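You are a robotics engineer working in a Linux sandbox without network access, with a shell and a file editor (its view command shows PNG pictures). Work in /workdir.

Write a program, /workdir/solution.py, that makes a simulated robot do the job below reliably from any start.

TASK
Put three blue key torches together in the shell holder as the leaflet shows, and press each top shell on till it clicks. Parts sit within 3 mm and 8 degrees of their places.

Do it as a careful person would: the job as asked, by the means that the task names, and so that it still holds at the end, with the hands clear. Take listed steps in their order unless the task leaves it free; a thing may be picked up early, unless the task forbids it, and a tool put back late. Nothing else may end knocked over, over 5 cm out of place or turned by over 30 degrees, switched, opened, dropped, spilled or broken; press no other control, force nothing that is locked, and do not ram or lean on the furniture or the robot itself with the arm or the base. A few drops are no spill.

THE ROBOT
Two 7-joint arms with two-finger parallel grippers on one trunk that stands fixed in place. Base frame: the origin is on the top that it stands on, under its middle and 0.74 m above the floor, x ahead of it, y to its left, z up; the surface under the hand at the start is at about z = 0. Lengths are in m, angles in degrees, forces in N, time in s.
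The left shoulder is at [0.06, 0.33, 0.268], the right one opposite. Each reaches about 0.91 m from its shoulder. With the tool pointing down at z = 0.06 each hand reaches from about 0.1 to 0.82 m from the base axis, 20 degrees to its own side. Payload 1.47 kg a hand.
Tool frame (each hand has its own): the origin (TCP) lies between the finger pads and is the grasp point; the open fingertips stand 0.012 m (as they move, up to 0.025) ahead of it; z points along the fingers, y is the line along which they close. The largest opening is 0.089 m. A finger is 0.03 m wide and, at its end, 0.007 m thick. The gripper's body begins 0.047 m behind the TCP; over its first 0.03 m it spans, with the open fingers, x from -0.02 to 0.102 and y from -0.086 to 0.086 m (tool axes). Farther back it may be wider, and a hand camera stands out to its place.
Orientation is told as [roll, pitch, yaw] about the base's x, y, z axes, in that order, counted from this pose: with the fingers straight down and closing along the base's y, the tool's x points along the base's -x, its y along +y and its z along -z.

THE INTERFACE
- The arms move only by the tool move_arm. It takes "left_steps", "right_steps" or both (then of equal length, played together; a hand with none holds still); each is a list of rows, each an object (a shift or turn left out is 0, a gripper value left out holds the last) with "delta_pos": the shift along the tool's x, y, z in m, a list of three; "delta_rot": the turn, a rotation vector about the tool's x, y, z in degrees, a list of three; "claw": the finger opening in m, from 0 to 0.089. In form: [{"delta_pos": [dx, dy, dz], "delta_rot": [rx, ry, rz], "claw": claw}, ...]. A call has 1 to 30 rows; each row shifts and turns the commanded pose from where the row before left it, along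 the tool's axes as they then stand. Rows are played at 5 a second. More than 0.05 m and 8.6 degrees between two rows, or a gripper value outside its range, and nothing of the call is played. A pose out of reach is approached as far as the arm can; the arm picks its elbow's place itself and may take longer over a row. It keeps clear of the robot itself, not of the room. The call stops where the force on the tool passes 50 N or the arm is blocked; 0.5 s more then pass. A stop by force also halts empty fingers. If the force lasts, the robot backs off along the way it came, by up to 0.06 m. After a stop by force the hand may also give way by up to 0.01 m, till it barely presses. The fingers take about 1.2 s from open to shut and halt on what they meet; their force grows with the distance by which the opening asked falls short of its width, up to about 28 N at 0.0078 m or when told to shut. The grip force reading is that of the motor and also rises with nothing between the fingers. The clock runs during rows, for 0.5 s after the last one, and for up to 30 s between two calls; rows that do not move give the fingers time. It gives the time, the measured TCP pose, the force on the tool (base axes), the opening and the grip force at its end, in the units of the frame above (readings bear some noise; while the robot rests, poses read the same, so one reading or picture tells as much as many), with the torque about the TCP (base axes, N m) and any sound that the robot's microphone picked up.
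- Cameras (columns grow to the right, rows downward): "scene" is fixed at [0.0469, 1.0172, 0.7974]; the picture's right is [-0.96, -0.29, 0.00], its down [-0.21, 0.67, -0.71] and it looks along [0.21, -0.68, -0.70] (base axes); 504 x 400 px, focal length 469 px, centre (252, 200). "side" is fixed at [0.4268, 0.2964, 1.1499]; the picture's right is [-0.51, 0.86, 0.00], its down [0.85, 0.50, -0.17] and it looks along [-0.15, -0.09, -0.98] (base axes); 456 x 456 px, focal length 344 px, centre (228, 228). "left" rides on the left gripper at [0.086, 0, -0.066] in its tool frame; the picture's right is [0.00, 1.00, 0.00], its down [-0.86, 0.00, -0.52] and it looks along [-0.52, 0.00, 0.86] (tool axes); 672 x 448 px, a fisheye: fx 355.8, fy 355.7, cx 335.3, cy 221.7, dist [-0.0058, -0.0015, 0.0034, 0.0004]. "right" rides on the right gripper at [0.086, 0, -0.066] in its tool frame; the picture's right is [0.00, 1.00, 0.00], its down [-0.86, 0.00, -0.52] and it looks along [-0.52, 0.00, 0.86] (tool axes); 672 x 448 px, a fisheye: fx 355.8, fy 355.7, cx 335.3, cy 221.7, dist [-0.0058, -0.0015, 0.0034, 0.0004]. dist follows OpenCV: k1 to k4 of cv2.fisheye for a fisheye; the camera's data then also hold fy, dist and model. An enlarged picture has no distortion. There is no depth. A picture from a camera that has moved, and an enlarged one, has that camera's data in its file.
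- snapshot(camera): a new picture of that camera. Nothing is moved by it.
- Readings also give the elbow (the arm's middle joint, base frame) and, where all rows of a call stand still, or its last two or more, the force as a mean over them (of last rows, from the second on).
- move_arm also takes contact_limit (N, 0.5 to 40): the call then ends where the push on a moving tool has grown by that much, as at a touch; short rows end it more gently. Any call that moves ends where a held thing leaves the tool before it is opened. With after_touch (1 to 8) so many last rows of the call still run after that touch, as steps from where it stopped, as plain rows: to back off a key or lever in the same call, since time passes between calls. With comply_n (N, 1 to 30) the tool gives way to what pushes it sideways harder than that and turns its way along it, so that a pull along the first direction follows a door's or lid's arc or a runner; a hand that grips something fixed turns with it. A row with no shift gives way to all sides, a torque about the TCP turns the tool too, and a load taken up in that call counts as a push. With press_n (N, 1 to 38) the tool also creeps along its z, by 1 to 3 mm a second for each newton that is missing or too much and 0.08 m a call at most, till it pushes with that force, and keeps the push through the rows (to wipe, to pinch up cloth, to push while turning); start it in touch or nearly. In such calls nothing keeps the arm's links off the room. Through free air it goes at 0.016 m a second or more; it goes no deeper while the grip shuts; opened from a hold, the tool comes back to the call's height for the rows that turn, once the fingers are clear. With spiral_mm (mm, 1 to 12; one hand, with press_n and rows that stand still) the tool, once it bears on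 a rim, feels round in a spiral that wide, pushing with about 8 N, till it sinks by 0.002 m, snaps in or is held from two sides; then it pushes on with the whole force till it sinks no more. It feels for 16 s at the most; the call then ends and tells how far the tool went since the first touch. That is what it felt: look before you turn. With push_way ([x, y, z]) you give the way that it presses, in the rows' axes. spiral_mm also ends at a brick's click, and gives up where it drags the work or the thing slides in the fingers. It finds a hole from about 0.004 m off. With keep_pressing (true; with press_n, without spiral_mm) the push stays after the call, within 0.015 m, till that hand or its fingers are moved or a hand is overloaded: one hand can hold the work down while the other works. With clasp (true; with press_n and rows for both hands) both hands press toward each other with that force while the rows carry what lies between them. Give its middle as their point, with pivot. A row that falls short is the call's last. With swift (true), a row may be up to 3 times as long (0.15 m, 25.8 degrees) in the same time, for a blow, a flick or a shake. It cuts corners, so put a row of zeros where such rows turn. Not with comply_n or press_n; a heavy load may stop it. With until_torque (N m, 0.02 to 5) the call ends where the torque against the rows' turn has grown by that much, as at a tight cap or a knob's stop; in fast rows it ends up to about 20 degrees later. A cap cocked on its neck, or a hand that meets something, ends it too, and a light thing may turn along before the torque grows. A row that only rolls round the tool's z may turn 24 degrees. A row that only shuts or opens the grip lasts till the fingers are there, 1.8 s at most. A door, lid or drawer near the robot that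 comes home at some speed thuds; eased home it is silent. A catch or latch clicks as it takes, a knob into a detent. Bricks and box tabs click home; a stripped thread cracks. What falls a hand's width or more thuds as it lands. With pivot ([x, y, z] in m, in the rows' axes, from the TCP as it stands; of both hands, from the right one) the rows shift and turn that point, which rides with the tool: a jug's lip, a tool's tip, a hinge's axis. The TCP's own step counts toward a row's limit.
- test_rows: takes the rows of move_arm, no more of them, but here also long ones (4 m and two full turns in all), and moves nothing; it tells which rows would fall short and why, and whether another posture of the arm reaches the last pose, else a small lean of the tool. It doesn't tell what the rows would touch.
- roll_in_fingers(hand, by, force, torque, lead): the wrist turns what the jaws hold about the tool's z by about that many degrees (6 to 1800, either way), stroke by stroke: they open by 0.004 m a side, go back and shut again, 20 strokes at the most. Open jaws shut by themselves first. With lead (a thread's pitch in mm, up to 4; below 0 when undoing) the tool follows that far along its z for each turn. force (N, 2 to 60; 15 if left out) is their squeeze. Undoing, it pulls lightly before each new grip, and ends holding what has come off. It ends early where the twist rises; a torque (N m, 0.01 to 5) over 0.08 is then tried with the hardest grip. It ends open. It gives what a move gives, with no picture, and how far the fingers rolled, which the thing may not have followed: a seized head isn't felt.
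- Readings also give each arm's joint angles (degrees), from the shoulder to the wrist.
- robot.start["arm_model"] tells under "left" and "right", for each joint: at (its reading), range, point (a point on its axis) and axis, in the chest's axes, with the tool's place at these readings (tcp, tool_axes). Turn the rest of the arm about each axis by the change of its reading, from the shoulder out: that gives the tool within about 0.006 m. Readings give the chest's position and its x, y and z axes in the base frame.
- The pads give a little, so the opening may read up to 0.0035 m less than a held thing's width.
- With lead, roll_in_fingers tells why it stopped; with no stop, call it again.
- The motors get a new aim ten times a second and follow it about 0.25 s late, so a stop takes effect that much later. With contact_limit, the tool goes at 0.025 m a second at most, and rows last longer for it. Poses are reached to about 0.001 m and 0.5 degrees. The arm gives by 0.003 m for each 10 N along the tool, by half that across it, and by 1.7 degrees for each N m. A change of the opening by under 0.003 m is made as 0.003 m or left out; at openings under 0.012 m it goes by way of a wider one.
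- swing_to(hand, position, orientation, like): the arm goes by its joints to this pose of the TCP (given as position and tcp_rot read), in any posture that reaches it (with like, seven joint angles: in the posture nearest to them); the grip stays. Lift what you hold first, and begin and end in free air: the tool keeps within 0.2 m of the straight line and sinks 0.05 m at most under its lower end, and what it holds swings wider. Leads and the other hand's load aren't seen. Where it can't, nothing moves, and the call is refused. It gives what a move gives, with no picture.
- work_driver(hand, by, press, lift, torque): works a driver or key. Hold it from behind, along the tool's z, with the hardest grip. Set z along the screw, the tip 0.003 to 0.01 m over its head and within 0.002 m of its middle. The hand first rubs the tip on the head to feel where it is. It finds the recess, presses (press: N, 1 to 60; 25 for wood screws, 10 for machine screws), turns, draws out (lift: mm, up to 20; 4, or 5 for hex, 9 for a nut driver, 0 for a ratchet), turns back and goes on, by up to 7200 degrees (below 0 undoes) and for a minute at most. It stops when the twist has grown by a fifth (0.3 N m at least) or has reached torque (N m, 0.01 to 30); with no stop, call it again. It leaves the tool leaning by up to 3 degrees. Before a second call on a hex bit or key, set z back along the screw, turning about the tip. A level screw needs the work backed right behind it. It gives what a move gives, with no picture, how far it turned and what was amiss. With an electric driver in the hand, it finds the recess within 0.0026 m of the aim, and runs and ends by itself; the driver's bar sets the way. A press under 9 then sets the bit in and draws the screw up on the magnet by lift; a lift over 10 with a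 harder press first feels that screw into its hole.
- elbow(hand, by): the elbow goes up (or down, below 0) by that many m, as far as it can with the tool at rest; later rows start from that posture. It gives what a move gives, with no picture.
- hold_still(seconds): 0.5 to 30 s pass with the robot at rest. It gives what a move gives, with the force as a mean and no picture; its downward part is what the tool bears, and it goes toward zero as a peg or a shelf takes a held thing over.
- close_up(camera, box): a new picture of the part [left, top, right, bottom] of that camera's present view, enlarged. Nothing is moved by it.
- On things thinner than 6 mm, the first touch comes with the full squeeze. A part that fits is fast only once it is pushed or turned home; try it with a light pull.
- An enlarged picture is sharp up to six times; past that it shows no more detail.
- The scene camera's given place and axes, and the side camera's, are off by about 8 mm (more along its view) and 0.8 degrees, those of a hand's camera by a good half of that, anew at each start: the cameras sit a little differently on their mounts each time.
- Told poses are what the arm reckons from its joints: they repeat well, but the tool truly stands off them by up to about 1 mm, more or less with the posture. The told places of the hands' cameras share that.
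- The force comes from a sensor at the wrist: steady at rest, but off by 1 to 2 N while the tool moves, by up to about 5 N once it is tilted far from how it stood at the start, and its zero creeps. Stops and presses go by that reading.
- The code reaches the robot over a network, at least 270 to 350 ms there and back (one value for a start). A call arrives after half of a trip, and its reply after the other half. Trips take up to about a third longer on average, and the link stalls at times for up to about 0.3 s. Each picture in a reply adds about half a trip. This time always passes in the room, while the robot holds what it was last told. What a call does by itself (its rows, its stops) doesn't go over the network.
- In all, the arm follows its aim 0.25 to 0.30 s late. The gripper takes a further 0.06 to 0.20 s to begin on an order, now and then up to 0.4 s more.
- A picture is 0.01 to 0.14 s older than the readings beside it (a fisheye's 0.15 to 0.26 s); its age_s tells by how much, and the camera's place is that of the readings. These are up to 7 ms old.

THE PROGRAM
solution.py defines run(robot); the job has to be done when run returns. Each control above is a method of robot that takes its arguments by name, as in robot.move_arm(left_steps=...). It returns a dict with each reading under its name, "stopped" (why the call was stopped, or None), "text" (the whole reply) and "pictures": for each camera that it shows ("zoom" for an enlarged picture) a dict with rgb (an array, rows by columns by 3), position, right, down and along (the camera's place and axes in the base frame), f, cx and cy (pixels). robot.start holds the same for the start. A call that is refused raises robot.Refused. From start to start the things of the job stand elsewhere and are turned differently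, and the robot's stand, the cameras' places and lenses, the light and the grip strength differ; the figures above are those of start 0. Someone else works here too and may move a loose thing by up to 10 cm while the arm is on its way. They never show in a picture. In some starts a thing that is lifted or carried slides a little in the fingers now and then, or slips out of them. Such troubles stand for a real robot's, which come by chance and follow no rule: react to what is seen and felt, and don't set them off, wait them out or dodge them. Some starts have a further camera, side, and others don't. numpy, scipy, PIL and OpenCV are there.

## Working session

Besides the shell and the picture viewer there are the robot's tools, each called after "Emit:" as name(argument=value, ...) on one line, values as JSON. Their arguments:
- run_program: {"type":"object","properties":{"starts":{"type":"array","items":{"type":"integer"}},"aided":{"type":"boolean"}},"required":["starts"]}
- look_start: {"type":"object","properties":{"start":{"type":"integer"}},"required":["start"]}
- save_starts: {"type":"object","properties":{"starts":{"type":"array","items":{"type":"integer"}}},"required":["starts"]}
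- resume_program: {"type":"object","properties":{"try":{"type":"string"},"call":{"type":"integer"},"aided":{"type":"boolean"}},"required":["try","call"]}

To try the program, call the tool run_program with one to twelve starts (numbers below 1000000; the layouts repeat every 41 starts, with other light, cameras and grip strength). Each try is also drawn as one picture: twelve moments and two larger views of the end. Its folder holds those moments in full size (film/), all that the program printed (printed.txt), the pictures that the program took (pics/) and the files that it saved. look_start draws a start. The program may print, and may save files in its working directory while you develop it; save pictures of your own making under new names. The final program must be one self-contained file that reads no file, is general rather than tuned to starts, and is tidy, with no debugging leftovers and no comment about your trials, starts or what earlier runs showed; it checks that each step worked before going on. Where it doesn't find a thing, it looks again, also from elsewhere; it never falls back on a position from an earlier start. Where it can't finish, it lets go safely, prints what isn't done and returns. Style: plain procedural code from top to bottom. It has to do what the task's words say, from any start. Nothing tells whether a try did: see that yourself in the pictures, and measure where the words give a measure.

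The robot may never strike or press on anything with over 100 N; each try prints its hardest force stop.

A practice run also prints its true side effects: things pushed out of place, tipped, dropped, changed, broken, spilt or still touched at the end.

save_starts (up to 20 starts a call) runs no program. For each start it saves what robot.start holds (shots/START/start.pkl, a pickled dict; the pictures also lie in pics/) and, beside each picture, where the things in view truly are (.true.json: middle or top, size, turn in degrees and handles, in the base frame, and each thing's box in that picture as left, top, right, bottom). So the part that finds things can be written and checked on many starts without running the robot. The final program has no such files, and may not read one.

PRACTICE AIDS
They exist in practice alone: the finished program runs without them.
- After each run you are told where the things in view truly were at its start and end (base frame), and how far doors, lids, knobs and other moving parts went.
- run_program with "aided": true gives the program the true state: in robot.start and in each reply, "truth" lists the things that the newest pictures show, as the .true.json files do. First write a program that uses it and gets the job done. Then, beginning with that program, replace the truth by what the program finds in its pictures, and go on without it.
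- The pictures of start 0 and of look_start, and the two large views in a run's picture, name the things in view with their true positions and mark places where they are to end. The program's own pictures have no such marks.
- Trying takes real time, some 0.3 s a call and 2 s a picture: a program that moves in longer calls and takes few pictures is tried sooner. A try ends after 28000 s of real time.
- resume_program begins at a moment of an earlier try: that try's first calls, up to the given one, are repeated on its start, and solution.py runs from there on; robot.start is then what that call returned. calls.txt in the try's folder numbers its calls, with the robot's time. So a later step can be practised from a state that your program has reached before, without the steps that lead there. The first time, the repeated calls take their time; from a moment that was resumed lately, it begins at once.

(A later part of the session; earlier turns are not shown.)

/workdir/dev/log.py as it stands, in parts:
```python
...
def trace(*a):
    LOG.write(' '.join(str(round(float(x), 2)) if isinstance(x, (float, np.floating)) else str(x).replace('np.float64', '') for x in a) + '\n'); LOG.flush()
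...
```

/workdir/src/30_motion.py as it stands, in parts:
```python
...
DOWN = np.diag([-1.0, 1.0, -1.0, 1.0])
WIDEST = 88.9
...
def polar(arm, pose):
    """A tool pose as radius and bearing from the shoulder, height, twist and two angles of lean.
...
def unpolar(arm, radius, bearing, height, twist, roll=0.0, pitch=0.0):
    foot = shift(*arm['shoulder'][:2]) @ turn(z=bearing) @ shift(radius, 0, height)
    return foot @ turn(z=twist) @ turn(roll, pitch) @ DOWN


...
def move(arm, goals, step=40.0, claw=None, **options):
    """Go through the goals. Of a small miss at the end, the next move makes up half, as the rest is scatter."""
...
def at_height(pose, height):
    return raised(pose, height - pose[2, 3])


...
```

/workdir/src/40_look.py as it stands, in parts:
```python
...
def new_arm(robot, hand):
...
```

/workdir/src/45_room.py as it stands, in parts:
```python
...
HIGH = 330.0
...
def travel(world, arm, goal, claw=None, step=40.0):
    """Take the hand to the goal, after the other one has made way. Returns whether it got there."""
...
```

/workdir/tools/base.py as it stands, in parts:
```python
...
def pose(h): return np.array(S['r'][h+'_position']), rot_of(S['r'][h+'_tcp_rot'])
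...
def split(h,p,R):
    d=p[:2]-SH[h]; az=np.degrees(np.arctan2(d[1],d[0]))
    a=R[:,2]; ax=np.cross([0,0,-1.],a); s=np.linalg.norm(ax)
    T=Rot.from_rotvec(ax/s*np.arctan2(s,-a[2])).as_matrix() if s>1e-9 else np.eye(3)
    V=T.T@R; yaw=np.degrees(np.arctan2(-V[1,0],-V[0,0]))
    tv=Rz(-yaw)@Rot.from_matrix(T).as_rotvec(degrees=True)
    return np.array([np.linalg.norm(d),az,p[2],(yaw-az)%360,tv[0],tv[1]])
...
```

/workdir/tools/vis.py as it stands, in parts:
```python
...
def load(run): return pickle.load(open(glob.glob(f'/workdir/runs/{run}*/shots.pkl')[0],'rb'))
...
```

```bash
cd /workdir; cat src/70_handle.py src/80_main.py; cat dev/log.py dev/first.py dev/reach.py; cat tools/build.sh tools/odd.sh
```

```text
# ------------------------------------------------------------------ taking a part

IN_HAND = (3, 1, 3, 2, 8, 2)


def lower(arm, goal, heights, step=1.5):
    """Go down to the goal by way of these heights over it, till something is met. Returns the height left."""
    for height in heights:
        if arm['pose'][2, 3] > goal[2, 3] + height and move(arm, [raised(goal, height)], step, contact_limit=3):
            break
    trace('    lower', heights[-1], arm['pose'][:3, 3] - goal[:3, 3], six_of(inverse(goal) @ arm['pose'])[3:], arm['force'], arm['gap'])
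    return arm['pose'][2, 3] - goal[2, 3]


def rise(arm):
    move(arm, [raised(arm['aim'], 8), clear_above(arm, arm['aim'], arm['gap'])], 12)


def holds(way):
    return way['width'] - 4.5 < way['arm']['gap'] < way['width'] + 2.5


def let_go(way, slack=5):
    arm = way['arm']
    set_fingers(arm, max(way['width'], arm['gap']) + slack)
    trace('  opened', arm['gap'], arm['force'])
    arm['load'] = arm['load'][:0]
    rise(arm)


def look_again(world, arm, thing):
    """Measure a loose part from close by. Returns how far it lies from where it was thought to be, or None."""
    model = KINDS[thing['kind']]['model']
    view = close_view(arm, points_of(thing), 12)
    results = locate(model, view, thing['pose'], 4, 5, ON_MAT, 1) + locate(model, view, thing['pose'], 12, 180, ON_MAT, 2)
    pose, found = max(results, key=lambda result: result[1])
    trace('  look', thing['kind'], arm['hand'], six_of(pose), 'moved', six_of(inverse(thing['pose']) @ pose), [round(float(f), 2) for p, f in results])
    if found < 0.42:
        return None
    off = max(gap_between(thing['pose'], pose))
    thing['pose'] = pose
    return off


def take(world, thing, way):
    """Look at the part again, grip it and lift it. Returns whether the hand holds it."""
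    arm, tool = way['arm'], thing['pose'] @ way['pose']
    if not travel(world, arm, clear_above(arm, tool, way['gap']), min(way['gap'] + 20, WIDEST)):
        arm['failed'] += [tool, tool]
        return False
    off = look_again(world, arm, thing)
    if off is None:
        find_again(world, arm, thing)
    if off is None or off > 5:
        return False
    tool = thing['pose'] @ way['pose']
    tips = apply(tool, hand_points(way['width']))[:, 2].min()
    move(arm, [raised(tool, 28 - min(tips, 0))], claw=way['gap'])
    left = lower(arm, tool, (14, 5 - min(tips, 0)), 4)
    if tips < 3.5:
        # So near the mat, its height is felt.
        over = max(tips - points_of(thing)[:, 2].min(), 0.3) + tip_ahead(way['width']) - tip_ahead(arm['gap'])
        left = lower(arm, tool, (-9,), 2) + over
        move(arm, [raised(tool, left)])
        left += min(tips, 0)
    elif left < 6.5:
        left = lower(arm, tool, (0,), 2.5)
    arrived = left < 3.5 and norm((arm['pose'] - tool)[:2, 3]) < 2.5
    if arrived:
        set_fingers(arm, max(way['width'] - 8, 0))
    trace('  gripped', left, arm['gap'], arm['squeeze'], arm['force'], arm['pose'][:3, 3] - tool[:3, 3])
    if not (arrived and holds(way)):
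        trace('  GRIP FAILED')
        arm['failed'].append(tool)
        let_go(way, way['gap'] - max(way['width'], arm['gap']))
        return False
    way['held'] = inverse(arm['pose']) @ thing['pose']
    arm['load'] = apply(way['held'], KINDS[thing['kind']]['model']['points'])
    thing.pop('in', None)
    rise(arm)
    return still_held(world, thing, way)


def still_held(world, thing, way):
    """Whether the part is still between the fingers; if it isn't, it is looked for."""
    arm = way['arm']
    thing['pose'] = arm['pose'] @ way['held']
    if holds(way):
        return True
    trace('  LOST', thing['kind'], six_of(thing['pose']), arm['gap'], arm['text'][:200].split('\n')[0], arm['text'][-60:].split('\n')[-1])
    let_go(way)
    find_again(world, arm, thing)
    return False


def measure_held(thing, way):
    """See how the part lies in the fingers now. Returns whether it was seen."""
    arm, model = way['arm'], KINDS[thing['kind']]['model']
    thing['pose'] = arm['pose'] @ way['held']
    views = [close_view(arm, points_of(thing), 8)]
    tips = arm['pose'] @ shift(apply(way['held'], middle_of(model))[0], 0, tip_ahead(way['width']) - 4)
    for slides, tilts in (((0, 3, -3), (0,)), ((0, 3, -3, 6, -6), (0, 12, -12, 24, -24))):
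        guesses = [tips @ shift(x, 0, z) @ turn(y=tilt) @ inverse(tips) @ thing['pose']
                   for x in slides for z in slides[:3] for tilt in tilts]
        pose, found = best_fit(model, views, guesses, IN_HAND, arm['pose'])
        trace('  held', six_of(inverse(thing['pose']) @ pose), found, 'gap', arm['gap'])
        if found > 0.56:
            break
    if found > 0.4:
        thing['pose'], way['held'] = pose, inverse(arm['pose']) @ pose
    return found > 0.4


def lay_down(world, thing, way, stop):
    """Put the held part on the table, at this pose."""
    arm = way['arm']
    travel(world, arm, clear_above(arm, stop @ inverse(way['held']), arm['gap']), step=25)
    if not still_held(world, thing, way):
        return
    measure_held(thing, way)
    tool = stop @ inverse(way['held'])
    lowest = apply(tool, hand_points(way['width']))[:, 2].min()
    move(arm, [raised(tool, 22 - min(lowest, 0))], 12)
    lower(arm, tool, (5,), 4)
    lower(arm, tool, (-4,))
    if not still_held(world, thing, way):
        return
    trace('  laid', thing['kind'], six_of(stop))
    thing['pose'] = stop
    let_go(way)


# ------------------------------------------------------------------ putting a part in

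IN_NEST = (2, 2, 1.5, 0.4, 0.4, 1.5)
# For each kind of part: how far over its seat it meets the first thing that could stop it, how low in
# the torch the fingertips can go, how far it may drop into its seat, and how far it may sit off the pads' place.
SEATING = {
    'bottom shell': (9, 1, 0, 6), 'cell module': (6, RIM, 3, 4), 'reflector': (8, RIM, 4.5, 5),
    'button': (4, RIM, 3.3, 1.5), 'swivel ring': (4, 2, 0, 6), 'top shell': (4, RIM - 3, 0, 6)}
# Where to aim beside the seat, along and across the part, in one try after another.
NUDGES = [(0, 0), (0, 0.5), (0, -0.5), (0, 0), (-0.7, 0), (0.7, 0)]


def nest_pose(world, nest):
    return world['holder'] @ shift(0, (nest - 1) * NEST_PITCH)


def parts_in(world, nest):
    return {thing['kind']: thing for thing in world['things'] if thing.get('nest') == nest}


def vantage(world, thing, way, seat, points):
    """A pose near the seat, with the tool turned as for it, from which the camera sees these points."""
    arm = way['arm']
    above = clear_above(arm, seat @ way['pose'], arm['gap'])
    choices = []
    for x in (0, -20, -40, -60):
        for y in (0, 35, -35, 70, -70):
            tool = above @ shift(x, y)
            if in_reach(arm, tool, 3) and room_left(world, apply(tool, np.vstack([hand_points(60), arm['load']]))) > 6:
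                view = screened(dict(outlook(arm, tool), **arm['lens']), [dict(thing, pose=tool @ way['held'])])
                choices.append((share_in_sight(view, points) - np.hypot(x, y) / 400, tool))
    return max(choices, key=lambda choice: choice[0], default=(0, above))[1]


def measure_nest(world, view, nest):
    """The pose of the torch in this nest: that of its bottom shell, or of the outline printed for it; or None."""
    parts = parts_in(world, nest)
    shell = parts.pop('bottom shell', None)
    model, pose = (KINDS['bottom shell']['model'], shell['pose']) if shell else (NEST, nest_pose(world, nest))
    guesses = [pose @ shift(x, y) for x, y in ((0, 0), (2, 0), (-2, 0), (0, 1.6), (0, -1.6))]
    seen, found = best_fit(model, [screened(view, parts.values())], guesses, IN_NEST)
    trace('  nest', nest, six_of(inverse(nest_pose(world, nest)) @ seen), found)
    if found < 0.4:
        return None
    if shell:
        shell['pose'] = seen
    return seen


def height_to_spare(thing, way):
    """How far over its seat the part will be when the fingertips meet the torch; None if the grip has gone astray."""
    kind, grip = thing['kind'], inverse(way['held'])
    _, floor, drop, leeway = SEATING[kind]
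    spare = max(floor - apply(KINDS[kind]['seat'] @ grip, hand_points(way['width']))[:, 2].min(), 0)
    slide = (apply(grip, [0, 0, 25]) - apply(way['pose'], [0, 0, 25]))[0]
    trace('  grip off', spare, slide, gap_between(grip, way['pose'])[1])
    return spare if spare <= drop and -6 < slide < leeway and gap_between(grip, way['pose'])[1] < 16 else None


def put_in(world, thing, way, nest):
    """Lower the held part into its seat and let go. If it won't go in, it is laid on the table."""
    arm, kind = way['arm'], thing['kind']
    torch = nest_pose(world, nest)
    outline = apply(torch, NEST['points'])
    for nudge in NUDGES:
        arrived = travel(world, arm, vantage(world, thing, way, torch @ KINDS[kind]['seat'], outline), step=25)
        if not still_held(world, thing, way):
            return
        if not arrived:
            arm['failed'].append(torch @ KINDS[kind]['seat'] @ way['pose'])
            break
        spare = height_to_spare(thing, way) if measure_held(thing, way) else None
        seen = measure_nest(world, screened(close_view(arm, outline, 8), [thing]), nest)
        if spare is None or seen is None:
            break
        seat = seen @ KINDS[kind]['seat']
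        tool, entry = seat @ shift(*nudge) @ inverse(way['held']), SEATING[kind][0]
        move(arm, [at_height(tool, arm['pose'][2, 3]), raised(tool, entry + 14)], 15)
        if not still_held(world, thing, way):
            return
        left = lower(arm, tool, (entry + 8, entry + 4.5, entry + 1.5), 3)
        if left < entry + 3:
            left = lower(arm, tool, (-3,))
        trace('  left', kind, left, 'spare', spare, 'nudge', nudge)
        if left < spare + (2.9 if kind == 'top shell' else 1.6) or not holds(way):
            if kind == 'top shell' and holds(way):
                thing['clicked'] = push(arm, 12)
            thing.update(pose=seat, nest=nest)
            let_go(way, 2.4 if kind == 'button' else 5)
            return
        trace('  STUCK')
        rise(arm)
    trace('  GIVING UP THIS GRIP')
    stop = stop_for(world, thing, dict(way, pose=inverse(way['held'])), torch @ KINDS[kind]['seat'])
    lay_down(world, thing, way, stop)


def push(arm, force):
    """Press down with this force from where the tool touches. Returns whether that clicked."""
    start = arm['pose']
    play(arm, [{}] * 10, press_n=force, comply_n=2)
    arm['aim'] = arm['pose']
    trace('  pressed', force, six_of(inverse(start) @ arm['pose']), arm['force'], arm['text'].split('\n')[-1][:12])
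    return any(sound in line for line in arm['text'].splitlines() if line.startswith('heard') for sound in ('snap', 'click'))


def press_shut(world, arm, nest):
    """Press the top shell on with the shut fingertips."""
    top = parts_in(world, nest)['top shell']
    yaw = 180 * round((yaw_of(arm['pose'] @ DOWN) - yaw_of(top['pose'])) / 180)
    for x, force in ((-6, 32), (-6, 38), (-24, 38), (24, 38)):
        tool = top['pose'] @ hand_pose(x, 0, 2 * RIM + tip_ahead(0), yaw)
        travel(world, arm, clear_above(arm, raised(tool, 8), 0), 0)
        move(arm, [raised(tool, 9)])
        lower(arm, tool, (-4,))
        top['clicked'] = push(arm, force) or top.get('clicked')
        rise(arm)
        if top['clicked']:
            return


def sits(thing, torch, views):
    """Measure a part of the torch. Returns whether it was seen, and whether it is in its place."""
    part = KINDS[thing['kind']]
    seat = torch @ part['seat']
    pose, found = best_fit(part['model'], views, [raised(seat, z) for z in (0, 3, 6)], (2, 2, 2, 4, 4, 4))
    distance, angle = gap_between(seat, pose)
    good = found > 0.42 and distance < 2.6 and angle < 6
    trace('  check', thing['kind'], six_of(inverse(seat) @ pose), found, '' if good else 'BAD')
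    thing['pose'] = pose if found > 0.42 else seat
    return found > 0.42, good


def inspect(world, arm, nest):
    """Look whether the parts of this torch sit in their places; those that don't count as loose again."""
    parts = parts_in(world, nest)
    closed = 'top shell' in parts
    doubted = [parts['top shell']] if closed else list(parts.values())
    twist, torch = polar(arm, arm['pose'])[3], parts['bottom shell']['pose']
    for again in (0, 1, 2):
        target = np.mean([points_of(thing).mean(0) for thing in doubted], 0)
        travel(world, arm, lookout(world, arm, target, 165, twist + again * (60 if twist < 180 else -60), 10 * again), WIDEST)
        view = close_view(arm, np.vstack([points_of(thing) for thing in parts.values()]), 6)
        if not closed:
            measure_nest(world, view, nest)
            torch = parts['bottom shell']['pose']
        results = []
        for thing in doubted:
            near = close_view(arm, points_of(thing), 10) if again else view
            others = [other for other in parts.values() if other is not thing]
            base = nest_pose(world, nest) if thing['kind'] == 'bottom shell' else torch
            results.append((thing, *sits(thing, base, [screened(near, others)])))
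        doubted = [thing for thing, _, good in results if not good]
        if not doubted:
            return
    for thing, seen, good in results:
        if not good and not thing.get('clicked'):
            trace('  MISPLACED', thing['kind'], seen)
            thing['in'] = thing.pop('nest')


# ------------------------------------------------------------------ the job


def next_move(world, kind, nests):
    """The loose part of this kind that is easiest to bring to one of these nests, the way and the nest; or None."""
    loose = [thing for thing in world['things'] if thing['kind'] == kind and 'nest' not in thing]
    seats = {nest: nest_pose(world, nest) @ KINDS[kind]['seat'] for nest in nests}
    for planner in (direct_way, relay_way):
        moves = []
        for thing in loose:
            ways = [(planner(world, thing, seat), nest) for nest, seat in seats.items()]
            ways = [(way, nest) for way, nest in ways if way]
            moves += [(way['price'] + len(ways) + 3 * thing.get('tries', 0), thing, way, nest) for way, nest in ways]
        if moves:
            return min(moves, key=lambda move: move[0])[1:]
    return None


def nests_lacking(world, kind):
    """The nests that hold all the parts before this kind, and not this one."""
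    before = list(KINDS)[:list(KINDS).index(kind)]
    held = [parts_in(world, nest) for nest in range(3)]
    return [nest for nest in range(3) if kind not in held[nest] and all(other in held[nest] for other in before)]


def advance(world, kind):
    """Bring one part of this kind nearer to its seat. Returns whether there was anything to try."""
    choice = next_move(world, kind, nests_lacking(world, kind))
    if choice is None:
        trace('NO WAY', kind)
        return False
    thing, way, nest = choice
    trace(kind, 'to', nest, way['arm']['hand'], 'price', way['price'], 'relay' * ('stop' in way))
    thing['tries'] = thing.get('tries', 0) + 1
    if take(world, thing, way):
        if 'stop' in way:
            lay_down(world, thing, way, way['stop'])
            thing['tries'] -= 1
        else:
            put_in(world, thing, way, nest)
    if 'nest' in thing:
        if kind == 'top shell':
            press_shut(world, way['arm'], nest)
        inspect(world, way['arm'], nest)
    save_world(world)
    return True


def assemble(world):
    moves_left = dict.fromkeys(KINDS, 14)
    while True:
        kind = next((kind for kind in KINDS if moves_left[kind] and nests_lacking(world, kind)), None)
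        if kind is None:
            break
        moves_left[kind] = moves_left[kind] - 1 if advance(world, kind) else 0
    for arm in world['arms']:
        park(world, arm)
    for nest in range(3):
        parts = parts_in(world, nest)
        missing = [kind for kind in KINDS if kind not in parts]
        if missing:
            print('Not done: torch %d lacks its %s.' % (nest + 1, ', '.join(missing)))
        elif not parts['top shell'].get('clicked'):
            print('Not done: the top shell of torch %d has not clicked.' % (nest + 1))

import pickle, time, base64
np.set_printoptions(suppress=True, linewidth=200, precision=2)
LOG = open('log.txt', 'w')
SHOTS = []
CALLS = [0]
def trace(*a):
    LOG.write(' '.join(str(round(float(x), 2)) if isinstance(x, (float, np.floating)) else str(x).replace('np.float64', '') for x in a) + '\n'); LOG.flush()
log = trace
_view_from = view_from
def view_from(arm, picture):
    view = _view_from(arm, picture)
    SHOTS.append(dict(hand=arm['hand'], pose=arm['pose'], eye=arm['eye'], gap=arm['gap'], f=picture['f'], position=np.array(picture['position'])))
    pickle.dump(SHOTS, open('meta.pkl', 'wb'))
    LOG.write('[%d] ' % (len(SHOTS) - 1))
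    return view
class Counted:
    def __init__(self, robot): self.robot = robot; self.start = robot.start; self.Refused = robot.Refused
    def __getattr__(self, name):
        def call(**k):
            CALLS[0] += 1
            return getattr(self.robot, name)(**k)
        return call
def save_world(world, name=None):
    strip = lambda a: {k: v for k, v in a.items() if k != 'robot'}
    pickle.dump(dict(world, arms=[strip(a) for a in world['arms']]), open(name or 'world_%d.pkl' % CALLS[0], 'wb'))
    if not name: trace('=== saved at call', CALLS[0], 'cpu', time.process_time())
def resumed(robot):
    CALLS[0] = RESUME_CALL
    world = pickle.loads(base64.b64decode(RESUME_WORLD))
    robot = Counted(robot)
    for arm in world['arms']: arm['robot'] = robot
    return world

def run(robot):
    if 'RESUME_CALL' in globals():
        world = resumed(robot)
    else:
        world = take_stock(Counted(robot))
        save_world(world)
    counts = [count_of(world, k) for k in KINDS]
    if counts != [3] * 6: print(counts)
    assemble(world)

_note = note
def note(arm, reply):
    stopped = _note(arm, reply)
    h = arm['hand']
    lines = [l for l in reply['text'].split('\n') if not l.startswith(('left_', 'right_', 'chest', 'time'))]
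    trace('      N', h, reply[h + '_joint angles'], polar(arm, arm['pose']), lines)
    return stopped
def run(robot):
    world = resumed(robot)
    arm = world['arms'][0]
    note(arm, robot.start)
    for k in range(3):
        advance(world, 'bottom shell')
#!/bin/bash
# build.sh [-r run_dir call] [dev files...]
cd /workdir
R=""
if [ "$1" = "-r" ]; then R="$2"; C="$3"; shift 3; fi
cat src/[0-8]*.py "$@" > solution.py
if [ -n "$R" ]; then
  F=runs/$R/world_$C.pkl; [ -f $F ] || F=runs/$R/world.pkl
  printf "\nRESUME_CALL = $C\nRESUME_WORLD = '%s'\n" "$(base64 -w0 $F)" >> solution.py
fi
python -m py_compile solution.py && wc -l solution.py
#!/bin/bash
# odd.sh run_prefix : unusual lines of each log
for d in /workdir/runs/$1_start*; do echo "== $(basename $d) $(cat $d/printed.txt | head -5 | cut -c1-200 | tr '\n' ' ')"; grep -n "STUCK\|FAILED\|LOST\|BAD\|MISPL\|NO WAY\|GIVING\|SHORT\|relay\|SEARCH" $d/log.txt | sed 's/  */ /g; s/\[ /[/g' | cut -c1-150 | head -${2:-14}; done
```

View /workdir/start0/pics/000_scene.png

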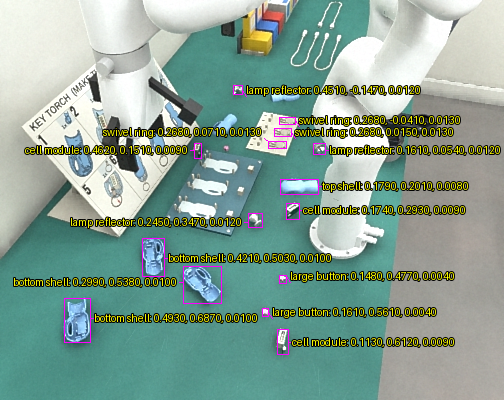

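```bash
cd /workdir; ls runs | tail -12; head -20 runs/020_start4/calls.txt | cut -c1-250; grep -n "SHORT" runs/020_start4/log.txt | head; python - <<'E'
import pickle
s=pickle.load(open('shots/0/start.pkl','rb'))
import pprint
pprint.pprint(s['arm_model'],width=200)
E
```

```text
016_start0
017_start0
017_start1
018_start0
019_start0
020_start2
020_start3
020_start4
020_start5
020_start6
020_start7
021_start6
1 0.2 s snapshot
2 0.7 s snapshot
3 2.0 s move_arm
4 3.2 s move_arm
5 10.1 s move_arm
6 11.5 s move_arm
7 18.4 s move_arm
8 20.0 s move_arm
9 20.4 s snapshot
10 22.6 s move_arm
11 23.0 s snapshot
12 25.4 s move_arm
13 25.8 s snapshot
14 30.1 s move_arm
15 37.0 s move_arm
16 38.1 s move_arm
17 38.4 s close_up
18 42.4 s move_arm
19 42.7 s close_up
20 45.6 s move_arm
107:  FELL SHORT left [ 270.03  306.8    70.74  127.4  -127.16    0.  ] 6.52 11.91 None
110:  FELL SHORT left [270.03 306.8   70.74 127.16 127.4    0.  ] 1.83 64.91 None
147:  FELL SHORT left [190.41 501.43  74.16 168.38  63.18  -0.42] 27.84 14.44 None
150:  FELL SHORT left [ 55.03 434.99  78.36  83.78 134.75 -18.48] 88.91 49.23 None
153:  FELL SHORT left [191.71 508.99  72.01 163.6  -74.32  -0.12] 49.59 82.49 None
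156:  FELL SHORT left [ 52.51 440.11  78.53  77.78 125.21 -25.93] 64.69 53.05 None
159:  FELL SHORT left [ 191.71  508.99   72.01  -74.42 -163.81    0.48] 85.25 61.67 None
162:  FELL SHORT left [ 50.1  444.99  77.41 123.   -76.33  54.65] 187.57 113.12 stopped in row 3 (left hand): the force on the tool passed its limit at 50 N (the readings are from after the stop); the commanded pose is now the measured one
176:  FELL SHORT left [ 203.9   457.96   74.06    0.17 -180.     -0.  ] 3.22 116.17 None
179:  FELL SHORT left [203.9  457.96  74.06 180.     0.17   0.  ] 2.58 56.19 None
{'left': {'at': [-34.87, -20.72, 4.78, 121.68, 1.7, 78.95, 149.26],
          'axis': [[0.0, 0.0, -1.0], [-0.5717, 0.8205, 0.0], [0.2903, 0.2022, -0.9353], [-0.5058, 0.8622, 0.0295], [-0.8438, -0.5015, 0.1912], [-0.5109, 0.8597, 0.0003], [-0.0003, -0.0005, 1.0]],
          'point': [[0.06, 0.33, 0.0], [0.06, 0.33, 0.0], [-0.025, 0.2707, 0.2741], [0.0176, 0.2951, 0.2926], [0.3205, 0.4725, 0.3031], [0.3205, 0.4725, 0.3031], [0.3859, 0.5113, 0.2062]],
          'range': [[-175.0, 175.0], [-116.0, 118.0], [-175.0, 175.0], [-3.0, 181.0], [-175.0, 175.0], [-95.0, 178.0], [-175.0, 175.0]],
          'slides': [False, False, False, False, False, False, False],
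          'tcp': [0.3859, 0.5114, 0.0564],
          'tool_axes': [[-1.0, 0.0002, -0.0003], [0.0002, 1.0, 0.0005], [0.0003, 0.0005, -1.0]]},
 'right': {'at': [41.22, 1.61, 6.26, 101.08, -0.16, 77.26, -132.48],
           'axis': [[0.0, 0.0, 1.0], [-0.659, 0.7522, 0.0], [0.0211, 0.0185, 0.9996], [-0.737, 0.6758, 0.0031], [0.6589, 0.7195, -0.2196], [-0.7374, 0.6754, 0.0004], [0.0004, 0.0011, -1.0]],
           'point': [[0.06, -0.33, 0.0], [0.06, -0.33, 0.0], [0.0662, -0.3246, 0.2929], [0.1017, -0.2859, 0.2915], [0.339, -0.0271, 0.2919], [0.339, -0.0271, 0.2919], [0.3904, 0.0291, 0.1949]],
           'range': [[-175.0, 175.0], [-116.0, 118.0], [-175.0, 175.0], [-3.0, 181.0], [-175.0, 175.0], [-95.0, 178.0], [-175.0, 175.0]],
           'slides': [False, False, False, False, False, False, False],
           'tcp': [0.3904, 0.0292, 0.0451],
           'tool_axes': [[-1.0, 0.0001, -0.0004], [0.0001, 1.0, 0.0011], [0.0004, 0.0011, -1.0]]}}
```

```bash
cd /workdir; cat > dev/posture.py <<'E'

_note = note
def note(arm, reply):
    stopped = _note(arm, reply)
    h = arm['hand']
    arm['joints'] = np.array(reply[h + '_joint angles'])
    lines = [l[:150] for l in reply['text'].split('\n') if not l.startswith(('left_', 'right_', 'chest', 'time')) and 'allow a turn' not in l]
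    trace('      N', reply['time'], h, arm['joints'], polar(arm, arm['pose'])[:4].round(), np.round(np.array(reply[h + '_elbow']) * 1000), lines if reply['time'] > 0 else '')
    return stopped
def run(robot):
    arms = [new_arm(robot, hand) for hand in ('left', 'right')]
    world = dict(arms=arms, things=[], holder=None, leaflet=None)
    for arm in arms:
        move(arm, [at_height(arm['pose'], HIGH + 10)], claw=WIDEST)
    arm = arms[0]
    for fix in (0, 1, 2):
        rng = np.random.default_rng(1)
        trace('=========== fix', fix)
        for k in range(10):
            goal = unpolar(arm, rng.uniform(200, 330) if k % 2 else rng.uniform(300, 380), rng.uniform(-50, 30), 120, rng.uniform(20, 340))
            trace('goal', polar(arm, goal)[:4].round())
            travel(world, arm, goal)
            if fix == 1:
                try:
                    note(arm, robot.elbow(hand='left', by=0.2)); arm['aim'] = arm['pose']
                except robot.Refused as e:
                    trace('refused', e)
        r, b, z, t = polar(arm, arm['pose'])[:4]
        trace('swing')
        try:
            note(arm, robot.swing_to(hand='left', position=(arm['pose'][:3, 3] / 1000).tolist(), orientation=Rotation.from_matrix((arm['pose'] @ DOWN)[:3, :3]).as_euler('xyz', degrees=True).tolist(), like=[-b, -20, 0, 140, 0, 70, t - 180]))
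            arm['aim'] = arm['pose']
        except robot.Refused as e:
            trace('refused', e)
        if fix == 1: break
E
tools/build.sh dev/log.py dev/posture.py
```

```text
1549 solution.py
```

Emit:
run_program(starts=[0])

```text
start 0: the program ran to its end; ended at 93 s after 39 calls; force stops 0; side effects: none; picture: runs/022_start0/film.png
truly, at the start (base frame, m): bottom shell middle [0.299, 0.538, 0.01], turned 149.0 degrees; cell module middle [0.462, 0.151, 0.009], turned 101.0 degrees; lamp reflector middle [0.245, 0.347, 0.012], turned -34.0 degrees; large button middle [0.395, 0.118, 0.004], turned 59.0 degrees; swivel ring middle [0.268, 0.071, 0.013], turned 0.0 degrees; bottom shell middle [0.493, 0.687, 0.01], turned -55.0 degrees; cell module middle [0.174, 0.293, 0.009], turned 59.0 degrees; lamp reflector middle [0.161, 0.054, 0.012], turned 130.0 degrees; large button middle [0.161, 0.561, 0.004], turned 88.0 degrees; swivel ring middle [0.268, 0.015, 0.013], turned 0.0 degrees; bottom shell middle [0.421, 0.503, 0.01], turned 121.0 degrees; cell module middle [0.113, 0.612, 0.009], turned 93.0 degrees; lamp reflector middle [0.451, -0.147, 0.012], turned 31.0 degrees; large button middle [0.148, 0.477, 0.004], turned -86.0 degrees; swivel ring middle [0.268, -0.041, 0.013], turned 0.0 degrees; top shell middle [0.179, 0.201, 0.008], turned -159.0 degrees
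truly, at the end (base frame, m): bottom shell middle [0.299, 0.538, 0.01], turned 149.0 degrees; cell module middle [0.462, 0.151, 0.009], turned 101.0 degrees; lamp reflector middle [0.245, 0.347, 0.012], turned -34.0 degrees; large button middle [0.395, 0.118, 0.004], turned 59.0 degrees; swivel ring middle [0.268, 0.071, 0.013], turned 0.0 degrees; bottom shell middle [0.493, 0.687, 0.01], turned -55.0 degrees; cell module middle [0.174, 0.293, 0.009], turned 59.0 degrees; lamp reflector middle [0.161, 0.054, 0.012], turned 130.0 degrees; large button middle [0.161, 0.561, 0.004], turned 88.0 degrees; swivel ring middle [0.268, 0.015, 0.013], turned 0.0 degrees; bottom shell middle [0.421, 0.503, 0.01], turned 121.0 degrees; cell module middle [0.113, 0.612, 0.009], turned 93.0 degrees; lamp reflector middle [0.451, -0.147, 0.012], turned 31.0 degrees; large button middle [0.148, 0.477, 0.004], turned -86.0 degrees; swivel ring middle [0.268, -0.041, 0.013], turned 0.0 degrees; top shell middle [0.179, 0.201, 0.008], turned -159.0 degrees
```

```bash
cd /workdir; sed 's/  */ /g; s/\[ /[/g' runs/022_start0/log.txt | cut -c1-260
```

```text
 N 0.0 left [-34.9 -20.7 4.8 121.7 1.7 78.9 149.3] [373. 29. 324. 331.] [17. 295. 561.] 
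 N 0.0 right [41.2 1.6 6.3 101.1 -0.2 77.3 -132.5] [488. 47. 313. 313.] [102. -286. 559.] 
 N 1.8 left [-34.9 -20.6 4.7 119. 1.7 81.5 149.3] [373. 29. 340. 331.] [18. 295. 561.] []
 N 2.9 right [41.1 1.8 6.4 96.5 -0.2 81.7 -132.5] [488. 47. 340. 313.] [102. -285. 559.] []
=========== fix 0
goal [341. 26. 120. 66.]
 N 9.7 right [-28.7 -31.7 -29.9 124.8 -15.3 83.4 3.5] [344. -68. 330. 192.] [-54. -298. 541.] []
 N 11.1 right [-38.3 -35.5 -30.3 126.9 -17.1 84.7 17.7] [330. -80. 330. 180.] [-61. -268. 533.] []
 N 18.0 left [3. -19.6 -29.2 149. -12.5 49.2 -72.9] [344. 26. 144. 97.] [6. 358. 559.] []
 N 19.9 left [8.2 -18. -35.1 151.8 -14.8 44. -102.8] [341. 26. 119. 66.] [15. 367. 560.] []
goal [323. -25. 120. 155.]
 N 22.3 left [23.5 -18.9 2. 155.5 0.3 43.3 -24.4] [322. -25. 120. 156.] [18. 346. 562.] []
goal [366. -17. 120. 196.]
 N 24.5 left [13.6 -9.5 3.5 146.8 1.3 42.9 14.9] [367. -17. 119. 196.] [62. 326. 566.] []
goal [204. 10. 120. 192.]
 N 26.9 left [-4.4 -53.2 -7.5 175.8 -7.3 57.2 17.4] [204. 10. 119. 192.] [-144. 321. 485.] []
goal [326. 13. 120. 117.]
 N 29.7 left [14.6 -20.3 -28.5 154.5 -13.9 44.2 -52.6] [327. 13. 120. 117.] [10. 369. 559.] []
goal [259. -39. 120. 149.]
 N 32.1 left [41. -34.6 -1.8 166.5 -1.7 48.1 -29.7] [259. -39. 121. 149.] [-32. 412. 539.] []
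goal [316. -29. 120. 260.]
 N 36.2 left [12.3 -21.3 17.1 156.5 9.5 44.2 72.6] [316. -29. 121. 260.] [-2. 328. 559.] []
goal [236. -11. 120. 334.]
 N 39.4 left [-8. -43.7 21.9 169.8 19. 53.3 139.5] [236. -11. 120. 334.] [-103. 287. 514.] []
goal [377. 8. 120. 193.]
 N 43.6 left [-2.2 -8. -5.8 145.2 -1.2 42.7 13.9] [377. 8. 120. 193.] [71. 336. 565.] []
goal [236. -37. 120. 330.]
 N 46.8 left [11.7 -46.2 29.7 169.6 25.3 55.2 131.7] [236. -37. 120. 331.] [-121. 341. 504.] []
swing
 N 47.9 left [11.7 -46.2 29.8 169.5 25.3 55.2 131.6] [237. -37. 121. 331.] [-121. 341. 504.] []
=========== fix 1
goal [341. 26. 120. 66.]
 N 53.9 left [18.7 -21. -45.9 151.5 -21. 45.3 -98.3] [341. 26. 119. 66.] [5. 388. 555.] []
 N 55.2 left [6.2 -17.7 -33.2 152. -13.7 43.8 -103.6] [341. 26. 119. 66.] [16. 364. 561.] ['left hand out of reach, approached as far as the arm can: row 1']
goal [323. -25. 120. 155.]
 N 57.6 left [21.9 -18.8 3.5 155.2 1.3 43.7 -25.1] [323. -25. 120. 156.] [17. 344. 562.] []
 N 58.7 left [21.9 -18.7 3.2 155.2 1.4 43.6 -25.6] [323. -25. 120. 156.] [18. 344. 562.] ['left hand out of reach, approached as far as the arm can: row 1']
goal [366. -17. 120. 196.]
 N 61.0 left [12. -9.8 5.1 147.1 1.7 42.9 14.6] [367. -17. 120. 196.] [60. 325. 566.] []
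 N 62.1 left [12. -9.8 5.1 147.1 1.6 42.8 14.5] [367. -17. 120. 196.] [61. 325. 566.] ['left hand out of reach, approached as far as the arm can: row 1']
goal [204. 10. 120. 192.]
 N 64.3 left [-6.4 -53.7 -5. 176. -4.9 57.3 15.6] [204. 10. 120. 192.] [-144. 312. 484.] []
 N 65.4 left [-6.2 -53.6 -4.8 175.8 -4.8 57.5 15.7] [204. 10. 120. 192.] [-144. 312. 484.] ['left hand out of reach, approached as far as the arm can: row 1']
goal [326. 13. 120. 117.]
 N 68.2 left [11.4 -19.4 -25.3 154.2 -11.9 44.5 -53.5] [326. 13. 120. 117.] [13. 362. 560.] []
 N 69.3 left [11.3 -19.5 -25.2 154.3 -11.9 44.4 -53.3] [326. 13. 119. 117.] [12. 362. 560.] ['left hand out of reach, approached as far as the arm can: row 1']
goal [259. -39. 120. 149.]
 N 71.7 left [37.2 -35.4 2.5 167.1 1.7 47.9 -32.4] [258. -39. 121. 149.] [-43. 405. 537.] []
 N 72.8 left [37.3 -35.5 2.2 167.2 1.9 47.9 -32.8] [258. -39. 121. 149.] [-43. 405. 537.] ['left hand out of reach, approached as far as the arm can: row 1']
goal [316. -29. 120. 260.]
 N 76.8 left [7.4 -21.4 22.4 156.2 11.4 44.6 71.4] [316. -29. 119. 260.] [-4. 318. 559.] []
 N 78.0 left [7.4 -21.5 22.4 156.2 11.4 44.6 71.2] [316. -29. 120. 260.] [-4. 318. 558.] ['left hand out of reach, approached as far as the arm can: row 1']
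goal [236. -11. 120. 334.]
 N 81.2 left [-10.6 -45.1 25.3 170.3 22.2 53.8 137.3] [235. -11. 119. 334.] [-107. 276. 508.] []
 N 82.4 left [-5.2 -43.5 19.1 170.4 16.7 52.4 141.4] [236. -11. 119. 334.] [-103. 298. 515.] ['left hand out of reach, approached as far as the arm can: row 1']
goal [377. 8. 120. 193.]
 N 86.4 left [1.1 -8.2 -9.1 145.1 -2.1 42.9 14.9] [378. 8. 121. 193.] [70. 338. 565.] []
 N 87.5 left [1. -8.3 -9.1 145.2 -2.1 42.8 15.1] [377. 8. 121. 193.] [69. 338. 565.] ['left hand out of reach, approached as far as the arm can: row 1']
goal [236. -37. 120. 330.]
 N 90.7 left [13.8 -45.3 26.7 169.8 23.3 54.7 132.5] [235. -37. 120. 330.] [-116. 349. 507.] []
 N 92.0 left [18.3 -43.8 21.4 169.9 18.8 53.5 135.7] [235. -37. 120. 330.] [-105. 364. 513.] ['left hand out of reach, approached as far as the arm can: row 1']
swing
 N 93.0 left [18.3 -43.8 21.5 169.9 18.8 53.5 135.6] [235. -37. 120. 330.] [-105. 364. 513.] []
```

```bash
cd /workdir; python - <<'E'
s=open('dev/posture.py').read()
s=s[:s.index('def run')]+'''
def nominal(arm, pose):
    r, b, z, t = polar(arm, pose)[:4]
    x, y = r - 76, z + 247 - 268
    d = np.hypot(x, y)
    inner = np.degrees(np.arccos((297.7**2 + 351.2**2 - d*d) / (2*297.7*351.2)))
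    j2 = np.degrees(np.arctan2(x, y) - np.arccos((297.7**2 + d*d - 351.2**2) / (2*297.7*d))) - 10.16
    j4 = 202.9 - inner
    return [-b * arm['side'], j2, 0, j4, 0, 180 - j4 - j2, (t - 180) * arm['side']]
def swing(arm, pose, like):
    trace('swing', np.round(like))
    try:
        note(arm, arm['robot'].swing_to(hand=arm['hand'], position=(pose[:3, 3] / 1000).tolist(), orientation=Rotation.from_matrix((pose @ DOWN)[:3, :3]).as_euler('xyz', degrees=True).tolist(), like=[float(x) for x in like]))
        arm['aim'] = arm['pose']
    except arm['robot'].Refused as e:
        trace('refused', e)
def run(robot):
    arms = [new_arm(robot, hand) for hand in ('left', 'right')]
    world = dict(arms=arms, things=[], holder=None, leaflet=None)
    for arm in arms:
        move(arm, [at_height(arm['pose'], HIGH + 10)], claw=WIDEST)
    arm = arms[0]
    travel(world, arm, unpolar(arm, 330, 20, 330, 40))
    g = unpolar(arm, 330, 20, 330, 40); swing(arm, g, nominal(arm, g))
    g = unpolar(arm, 330, 20, 360, 60); swing(arm, g, nominal(arm, g))
    g = unpolar(arm, 330, 40, 330, 180); swing(arm, g, nominal(arm, g))
    n = nominal(arm, g); swing(arm, g, [n[0] + 180, -n[1], -170] + n[3:])
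    swing(arm, g, n)
    for k in range(3):
        trace('near foot', k)
        travel(world, arm, unpolar(arm, 260, -30, 75, (180, 260, 100)[k]))
        for r in (220, 205, 195, 188):
            move(arm, [unpolar(arm, r, -30, 75, (180, 260, 100)[k])])
        move(arm, [unpolar(arm, 188, -30, 60, (180, 260, 100)[k])])
        move(arm, [unpolar(arm, 188, -30, 75, (180, 260, 100)[k])])
        travel(world, arm, unpolar(arm, 330, 40, 330, 180))
        swing(arm, g, n)
        g2 = unpolar(arm, 330, 30, 330, 180); swing(arm, g2, nominal(arm, g2))
    trace('elbow down')
    note(arm, robot.elbow(hand='left', by=-0.1)); arm['aim'] = arm['pose']
    travel(world, arm, unpolar(arm, 600, 40, 330, 180))
    travel(world, arm, g)
    swing(arm, g, n)
    g2 = unpolar(arm, 330, 30, 330, 180); swing(arm, g2, nominal(arm, g2))
'''
open('dev/posture.py','w').write(s)
E
tools/build.sh dev/log.py dev/posture.py
```

```text
1567 solution.py
```

Emit:
run_program(starts=[0])

```text
start 0: the program ran to its end; ended at 98 s after 48 calls; force stops 0; side effects: none; picture: runs/023_start0/film.png
truly, at the start (base frame, m): bottom shell middle [0.299, 0.538, 0.01], turned 149.0 degrees; cell module middle [0.462, 0.151, 0.009], turned 101.0 degrees; lamp reflector middle [0.245, 0.347, 0.012], turned -34.0 degrees; large button middle [0.395, 0.118, 0.004], turned 59.0 degrees; swivel ring middle [0.268, 0.071, 0.013], turned 0.0 degrees; bottom shell middle [0.493, 0.687, 0.01], turned -55.0 degrees; cell module middle [0.174, 0.293, 0.009], turned 59.0 degrees; lamp reflector middle [0.161, 0.054, 0.012], turned 130.0 degrees; large button middle [0.161, 0.561, 0.004], turned 88.0 degrees; swivel ring middle [0.268, 0.015, 0.013], turned 0.0 degrees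; bottom shell middle [0.421, 0.503, 0.01], turned 121.0 degrees; cell module middle [0.113, 0.612, 0.009], turned 93.0 degrees; lamp reflector middle [0.451, -0.147, 0.012], turned 31.0 degrees; large button middle [0.148, 0.477, 0.004], turned -86.0 degrees; swivel ring middle [0.268, -0.041, 0.013], turned 0.0 degrees; top shell middle [0.179, 0.201, 0.008], turned -159.0 degrees
truly, at the end (base frame, m): bottom shell middle [0.299, 0.538, 0.01], turned 149.0 degrees; cell module middle [0.462, 0.151, 0.009], turned 101.0 degrees; lamp reflector middle [0.245, 0.347, 0.012], turned -34.0 degrees; large button middle [0.395, 0.118, 0.004], turned 59.0 degrees; swivel ring middle [0.268, 0.071, 0.013], turned 0.0 degrees; bottom shell middle [0.493, 0.687, 0.01], turned -55.0 degrees; cell module middle [0.174, 0.293, 0.009], turned 59.0 degrees; lamp reflector middle [0.161, 0.054, 0.012], turned 130.0 degrees; large button middle [0.161, 0.561, 0.004], turned 88.0 degrees; swivel ring middle [0.268, 0.015, 0.013], turned 0.0 degrees; bottom shell middle [0.421, 0.503, 0.01], turned 121.0 degrees; cell module middle [0.113, 0.612, 0.009], turned 93.0 degrees; lamp reflector middle [0.451, -0.147, 0.012], turned 31.0 degrees; large button middle [0.148, 0.477, 0.004], turned -86.0 degrees; swivel ring middle [0.268, -0.041, 0.013], turned 0.0 degrees; top shell middle [0.179, 0.201, 0.008], turned -159.0 degrees
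```

```bash
cd /workdir; sed 's/  */ /g; s/\[ /[/g' runs/023_start0/log.txt | cut -c1-260
```

```text
 N 0.0 left [-34.9 -20.7 4.8 121.7 1.7 78.9 149.3] [373. 29. 324. 331.] [17. 295. 561.] 
 N 0.0 right [41.2 1.6 6.3 101.1 -0.2 77.3 -132.5] [488. 47. 313. 313.] [102. -286. 559.] 
 N 1.8 left [-34.9 -20.6 4.7 119. 1.7 81.5 149.3] [373. 29. 341. 331.] [18. 295. 561.] []
 N 2.8 right [41.1 1.8 6.4 96.6 -0.2 81.7 -132.5] [488. 47. 339. 313.] [102. -285. 559.] []
 N 9.6 right [-28.9 -31.6 -29.8 124.9 -15. 83.3 3.5] [343. -68. 330. 192.] [-53. -297. 541.] []
 N 11.0 right [-38.6 -35.5 -30.3 127. -16.8 84.6 17.7] [329. -80. 329. 180.] [-60. -268. 533.] []
 N 17.8 left [8.6 -30.4 -23.1 125.7 -11.6 82.5 -66.9] [339. 22. 331. 101.] [-42. 366. 545.] []
 N 20.2 left [24.3 -36.1 -32. 126.8 -18.3 85.1 -121.1] [330. 20. 329. 40.] [-53. 412. 531.] []
swing [-20. -29. 0. 127. 0. 82. -140.]
 N 22.1 left [-20.7 -28.9 0.5 127.3 0.3 81.6 -140.3] [330. 20. 330. 40.] [-29. 296. 550.] []
swing [-20. -28. 0. 122. 0. 86. -120.]
 N 23.6 left [-18.2 -28.1 -1.3 121.6 -0.6 86.6 -119. ] [330. 20. 360. 60.] [-28. 302. 551.] []
swing [-40. -29. 0. 127. 0. 82. -0.]
 N 26.9 left [-41. -28.9 0.7 127.2 0.4 81.8 -0.3] [330. 40. 330. 180.] [-12. 267. 550.] []
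swing [140. 29. -170. 127. 0. 82. -0.]
 N 31.5 left [126.8 29.5 -170. 127.2 4.9 82.1 -5.3] [330. 40. 330. 180.] [8. 245. 549.] []
swing [-40. -29. 0. 127. 0. 82. -0.]
 N 36.3 left [-40.1 -28.9 0.1 127.2 0. 81.8 0.2] [330. 40. 330. 180.] [-13. 268. 550.] []
near foot 0
 N 39.7 left [5.7 -28.3 30.1 169.3 22.4 37.8 -15.6] [259. -30. 74. 180.] [-41. 314. 548.] []
 N 40.7 left [10.9 -40.5 27.2 176.6 25.4 43.2 -17.1] [220. -30. 75. 180.] [-96. 336. 521.] []
 N 41.8 left [12.8 -46. 26.4 179.2 26.1 46.5 -16.4] [205. -30. 75. 180.] [-119. 347. 505.] []
 N 42.8 left [13.7 -49.4 25.4 180.6 25.9 49. -17. ] [195. -30. 75. 180.] [-131. 354. 495.] []
 N 43.8 left [13.7 -49.3 25.4 180.6 25.9 49.1 -17. ] [195. -30. 75. 180.] [-131. 353. 495.] ["left hand out of reach, approached as far as the arm can: row 1 (row 1: the arm would meet the robot's body; short by 0.007 m and 0.0 degrees)"]
 N 44.8 left [13.7 -49.3 25.4 180.6 25.9 49.1 -17. ] [195. -30. 75. 180.] [-131. 353. 495.] ["left hand out of reach, approached as far as the arm can: row 1 (row 1: the arm would meet the robot's body; short by 0.017 m and 0.0 degrees)"]
 N 45.8 left [13.7 -49.3 25.4 180.6 25.9 49.1 -17. ] [195. -30. 75. 180.] [-131. 353. 495.] ["left hand out of reach, approached as far as the arm can: row 1 (row 1: the arm would meet the robot's body; short by 0.007 m and 0.0 degrees)"]
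 N 49.3 left [-37.6 -29.5 -2. 127.4 -1. 82. 1.1] [328. 40. 332. 180.] [-19. 271. 549.] []
swing [-40. -29. 0. 127. 0. 82. -0.]
 N 50.3 left [-40.2 -29.2 0.1 127.5 -0.1 81.5 0.3] [330. 40. 330. 180.] [-14. 267. 549.] []
swing [-30. -29. 0. 127. 0. 82. -0.]
 N 51.6 left [-29.5 -29.2 -0.3 127.5 -0.3 81.5 0.5] [330. 30. 330. 180.] [-25. 282. 549.] []
near foot 1
 N 54.7 left [-5.6 -32.5 43.1 168.3 33.6 42. 56.1] [258. -30. 76. 260.] [-61. 282. 536.] []
 N 55.7 left [2.5 -43.2 38. 175.5 35.8 46.4 55.8] [221. -30. 75. 260.] [-112. 305. 510.] []
 N 57.0 left [10.4 -46.5 29.4 178.9 29.2 47.3 61.2] [205. -30. 75. 260.] [-123. 337. 503.] []
 N 58.3 left [15.1 -49.3 24.3 180.7 24.3 48.7 64.7] [195. -30. 75. 260.] [-130. 359. 495.] []
 N 59.4 left [15. -49.2 24.3 180.7 24.3 48.7 64.6] [195. -30. 75. 260.] [-130. 358. 496.] ["left hand out of reach, approached as far as the arm can: row 1 (row 1: the arm would meet the robot's body; short by 0.007 m and 0.0 degrees)"]
 N 60.4 left [15. -49.2 24.3 180.7 24.3 48.7 64.6] [195. -30. 75. 260.] [-130. 358. 496.] ["left hand out of reach, approached as far as the arm can: row 1 (row 1: the arm would meet the robot's body; short by 0.016 m and 0.0 degrees)"]
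 N 61.4 left [15. -49.2 24.3 180.7 24.3 48.7 64.6] [195. -30. 75. 260.] [-130. 358. 496.] ["left hand out of reach, approached as far as the arm can: row 1 (row 1: the arm would meet the robot's body; short by 0.007 m and 0.0 degrees)"]
 N 64.8 left [-17.1 -31. -17.5 127.3 -8.8 82.4 9.1] [330. 40. 330. 180.] [-48. 313. 545.] []
swing [-40. -29. 0. 127. 0. 82. -0.]
 N 66.3 left [-40.3 -29.1 0.2 127.5 0.2 81.5 0.1] [330. 40. 330. 180.] [-13. 267. 550.] []
swing [-30. -29. 0. 127. 0. 82. -0.]
 N 67.5 left [-29.5 -29. -0.3 127.3 -0.2 81.6 0.5] [330. 30. 330. 180.] [-24. 283. 550.] []
near foot 2
 N 72.0 left [24.7 -26.1 6.5 170. 5. 36. -83.7] [259. -30. 76. 100.] [-17. 359. 554.] []
 N 73.8 left [25.9 -38.1 5.8 177.4 5.8 40.5 -84. ] [220. -30. 75. 100.] [-68. 386. 531.] []
 N 74.8 left [25.5 -43.6 7.3 179.7 7. 44. -84.5] [205. -30. 76. 100.] [-91. 395. 516.] []
 N 75.8 left [18.3 -48.6 19.3 181.1 19.3 47.6 -92.2] [195. -30. 75. 100.] [-123. 372. 499.] []
 N 77.6 left [14.9 -49.7 24.7 181. 24.8 48.9 -95.6] [194. -30. 74. 100.] [-132. 358. 494.] ["left hand out of reach, approached as far as the arm can: row 1 (row 1: the arm would meet the robot's body; short by 0.006 m and 0.0 degrees)"]
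 N 78.7 left [14.9 -49.7 24.6 181. 24.7 48.9 -95.6] [194. -30. 74. 100.] [-132. 358. 494.] ["left hand out of reach, approached as far as the arm can: row 1 (row 1: the arm would meet the robot's body; short by 0.015 m and 0.0 degrees)"]
 N 79.7 left [14.9 -49.7 24.6 181. 24.7 48.9 -95.6] [194. -30. 74. 100.] [-132. 358. 494.] ["left hand out of reach, approached as far as the arm can: row 1 (row 1: the arm would meet the robot's body; short by 0.006 m and 0.0 degrees)"]
 N 84.3 left [-59.2 -29.8 14.3 127.1 7.1 82.3 -7.6] [331. 40. 329. 180.] [19. 236. 548.] []
swing [-40. -29. 0. 127. 0. 82. -0.]
 N 85.7 left [-40.4 -28.9 0.1 127.3 0.2 81.7 -0.2] [330. 40. 330. 180.] [-13. 268. 550.] []
swing [-30. -29. 0. 127. 0. 82. -0.]
 N 86.9 left [-29.4 -29. -0.5 127.4 -0.2 81.7 0. ] [330. 30. 330. 180.] [-24. 283. 550.] []
elbow down
 N 89.2 left [50.4 -58.2 -47. 123.8 -39.2 100.7 42.3] [330. 30. 330. 180.] [-57. 532. 453.] []
 N 91.6 left [101.8 -49.9 -98.2 59.6 -50.9 103.7 23.1] [600. 40. 331. 180.] [158. 543. 451.] []
 N 94.0 left [40.3 -58.4 -46.8 124.3 -39.7 100.5 42.5] [330. 40. 329. 180.] [-92. 508. 452.] []
swing [-40. -29. 0. 127. 0. 82. -0.]
 N 96.6 left [-40.2 -29. 0.3 127.3 0.1 81.7 -0.2] [330. 40. 330. 180.] [-13. 268. 550.] []
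swing [-30. -29. 0. 127. 0. 82. -0.]
 N 97.8 left [-29.2 -29. -0.5 127.3 -0.4 81.6 0.5] [330. 30. 330. 180.] [-24. 283. 550.] []
```

```bash
cd /workdir; ls runs/019_start0; head -c 1500 runs/019_start0/log.txt
```

```text
calls.txt
film
film.png
log.txt
pics
printed.txt
reach.pkl
solution.py
```

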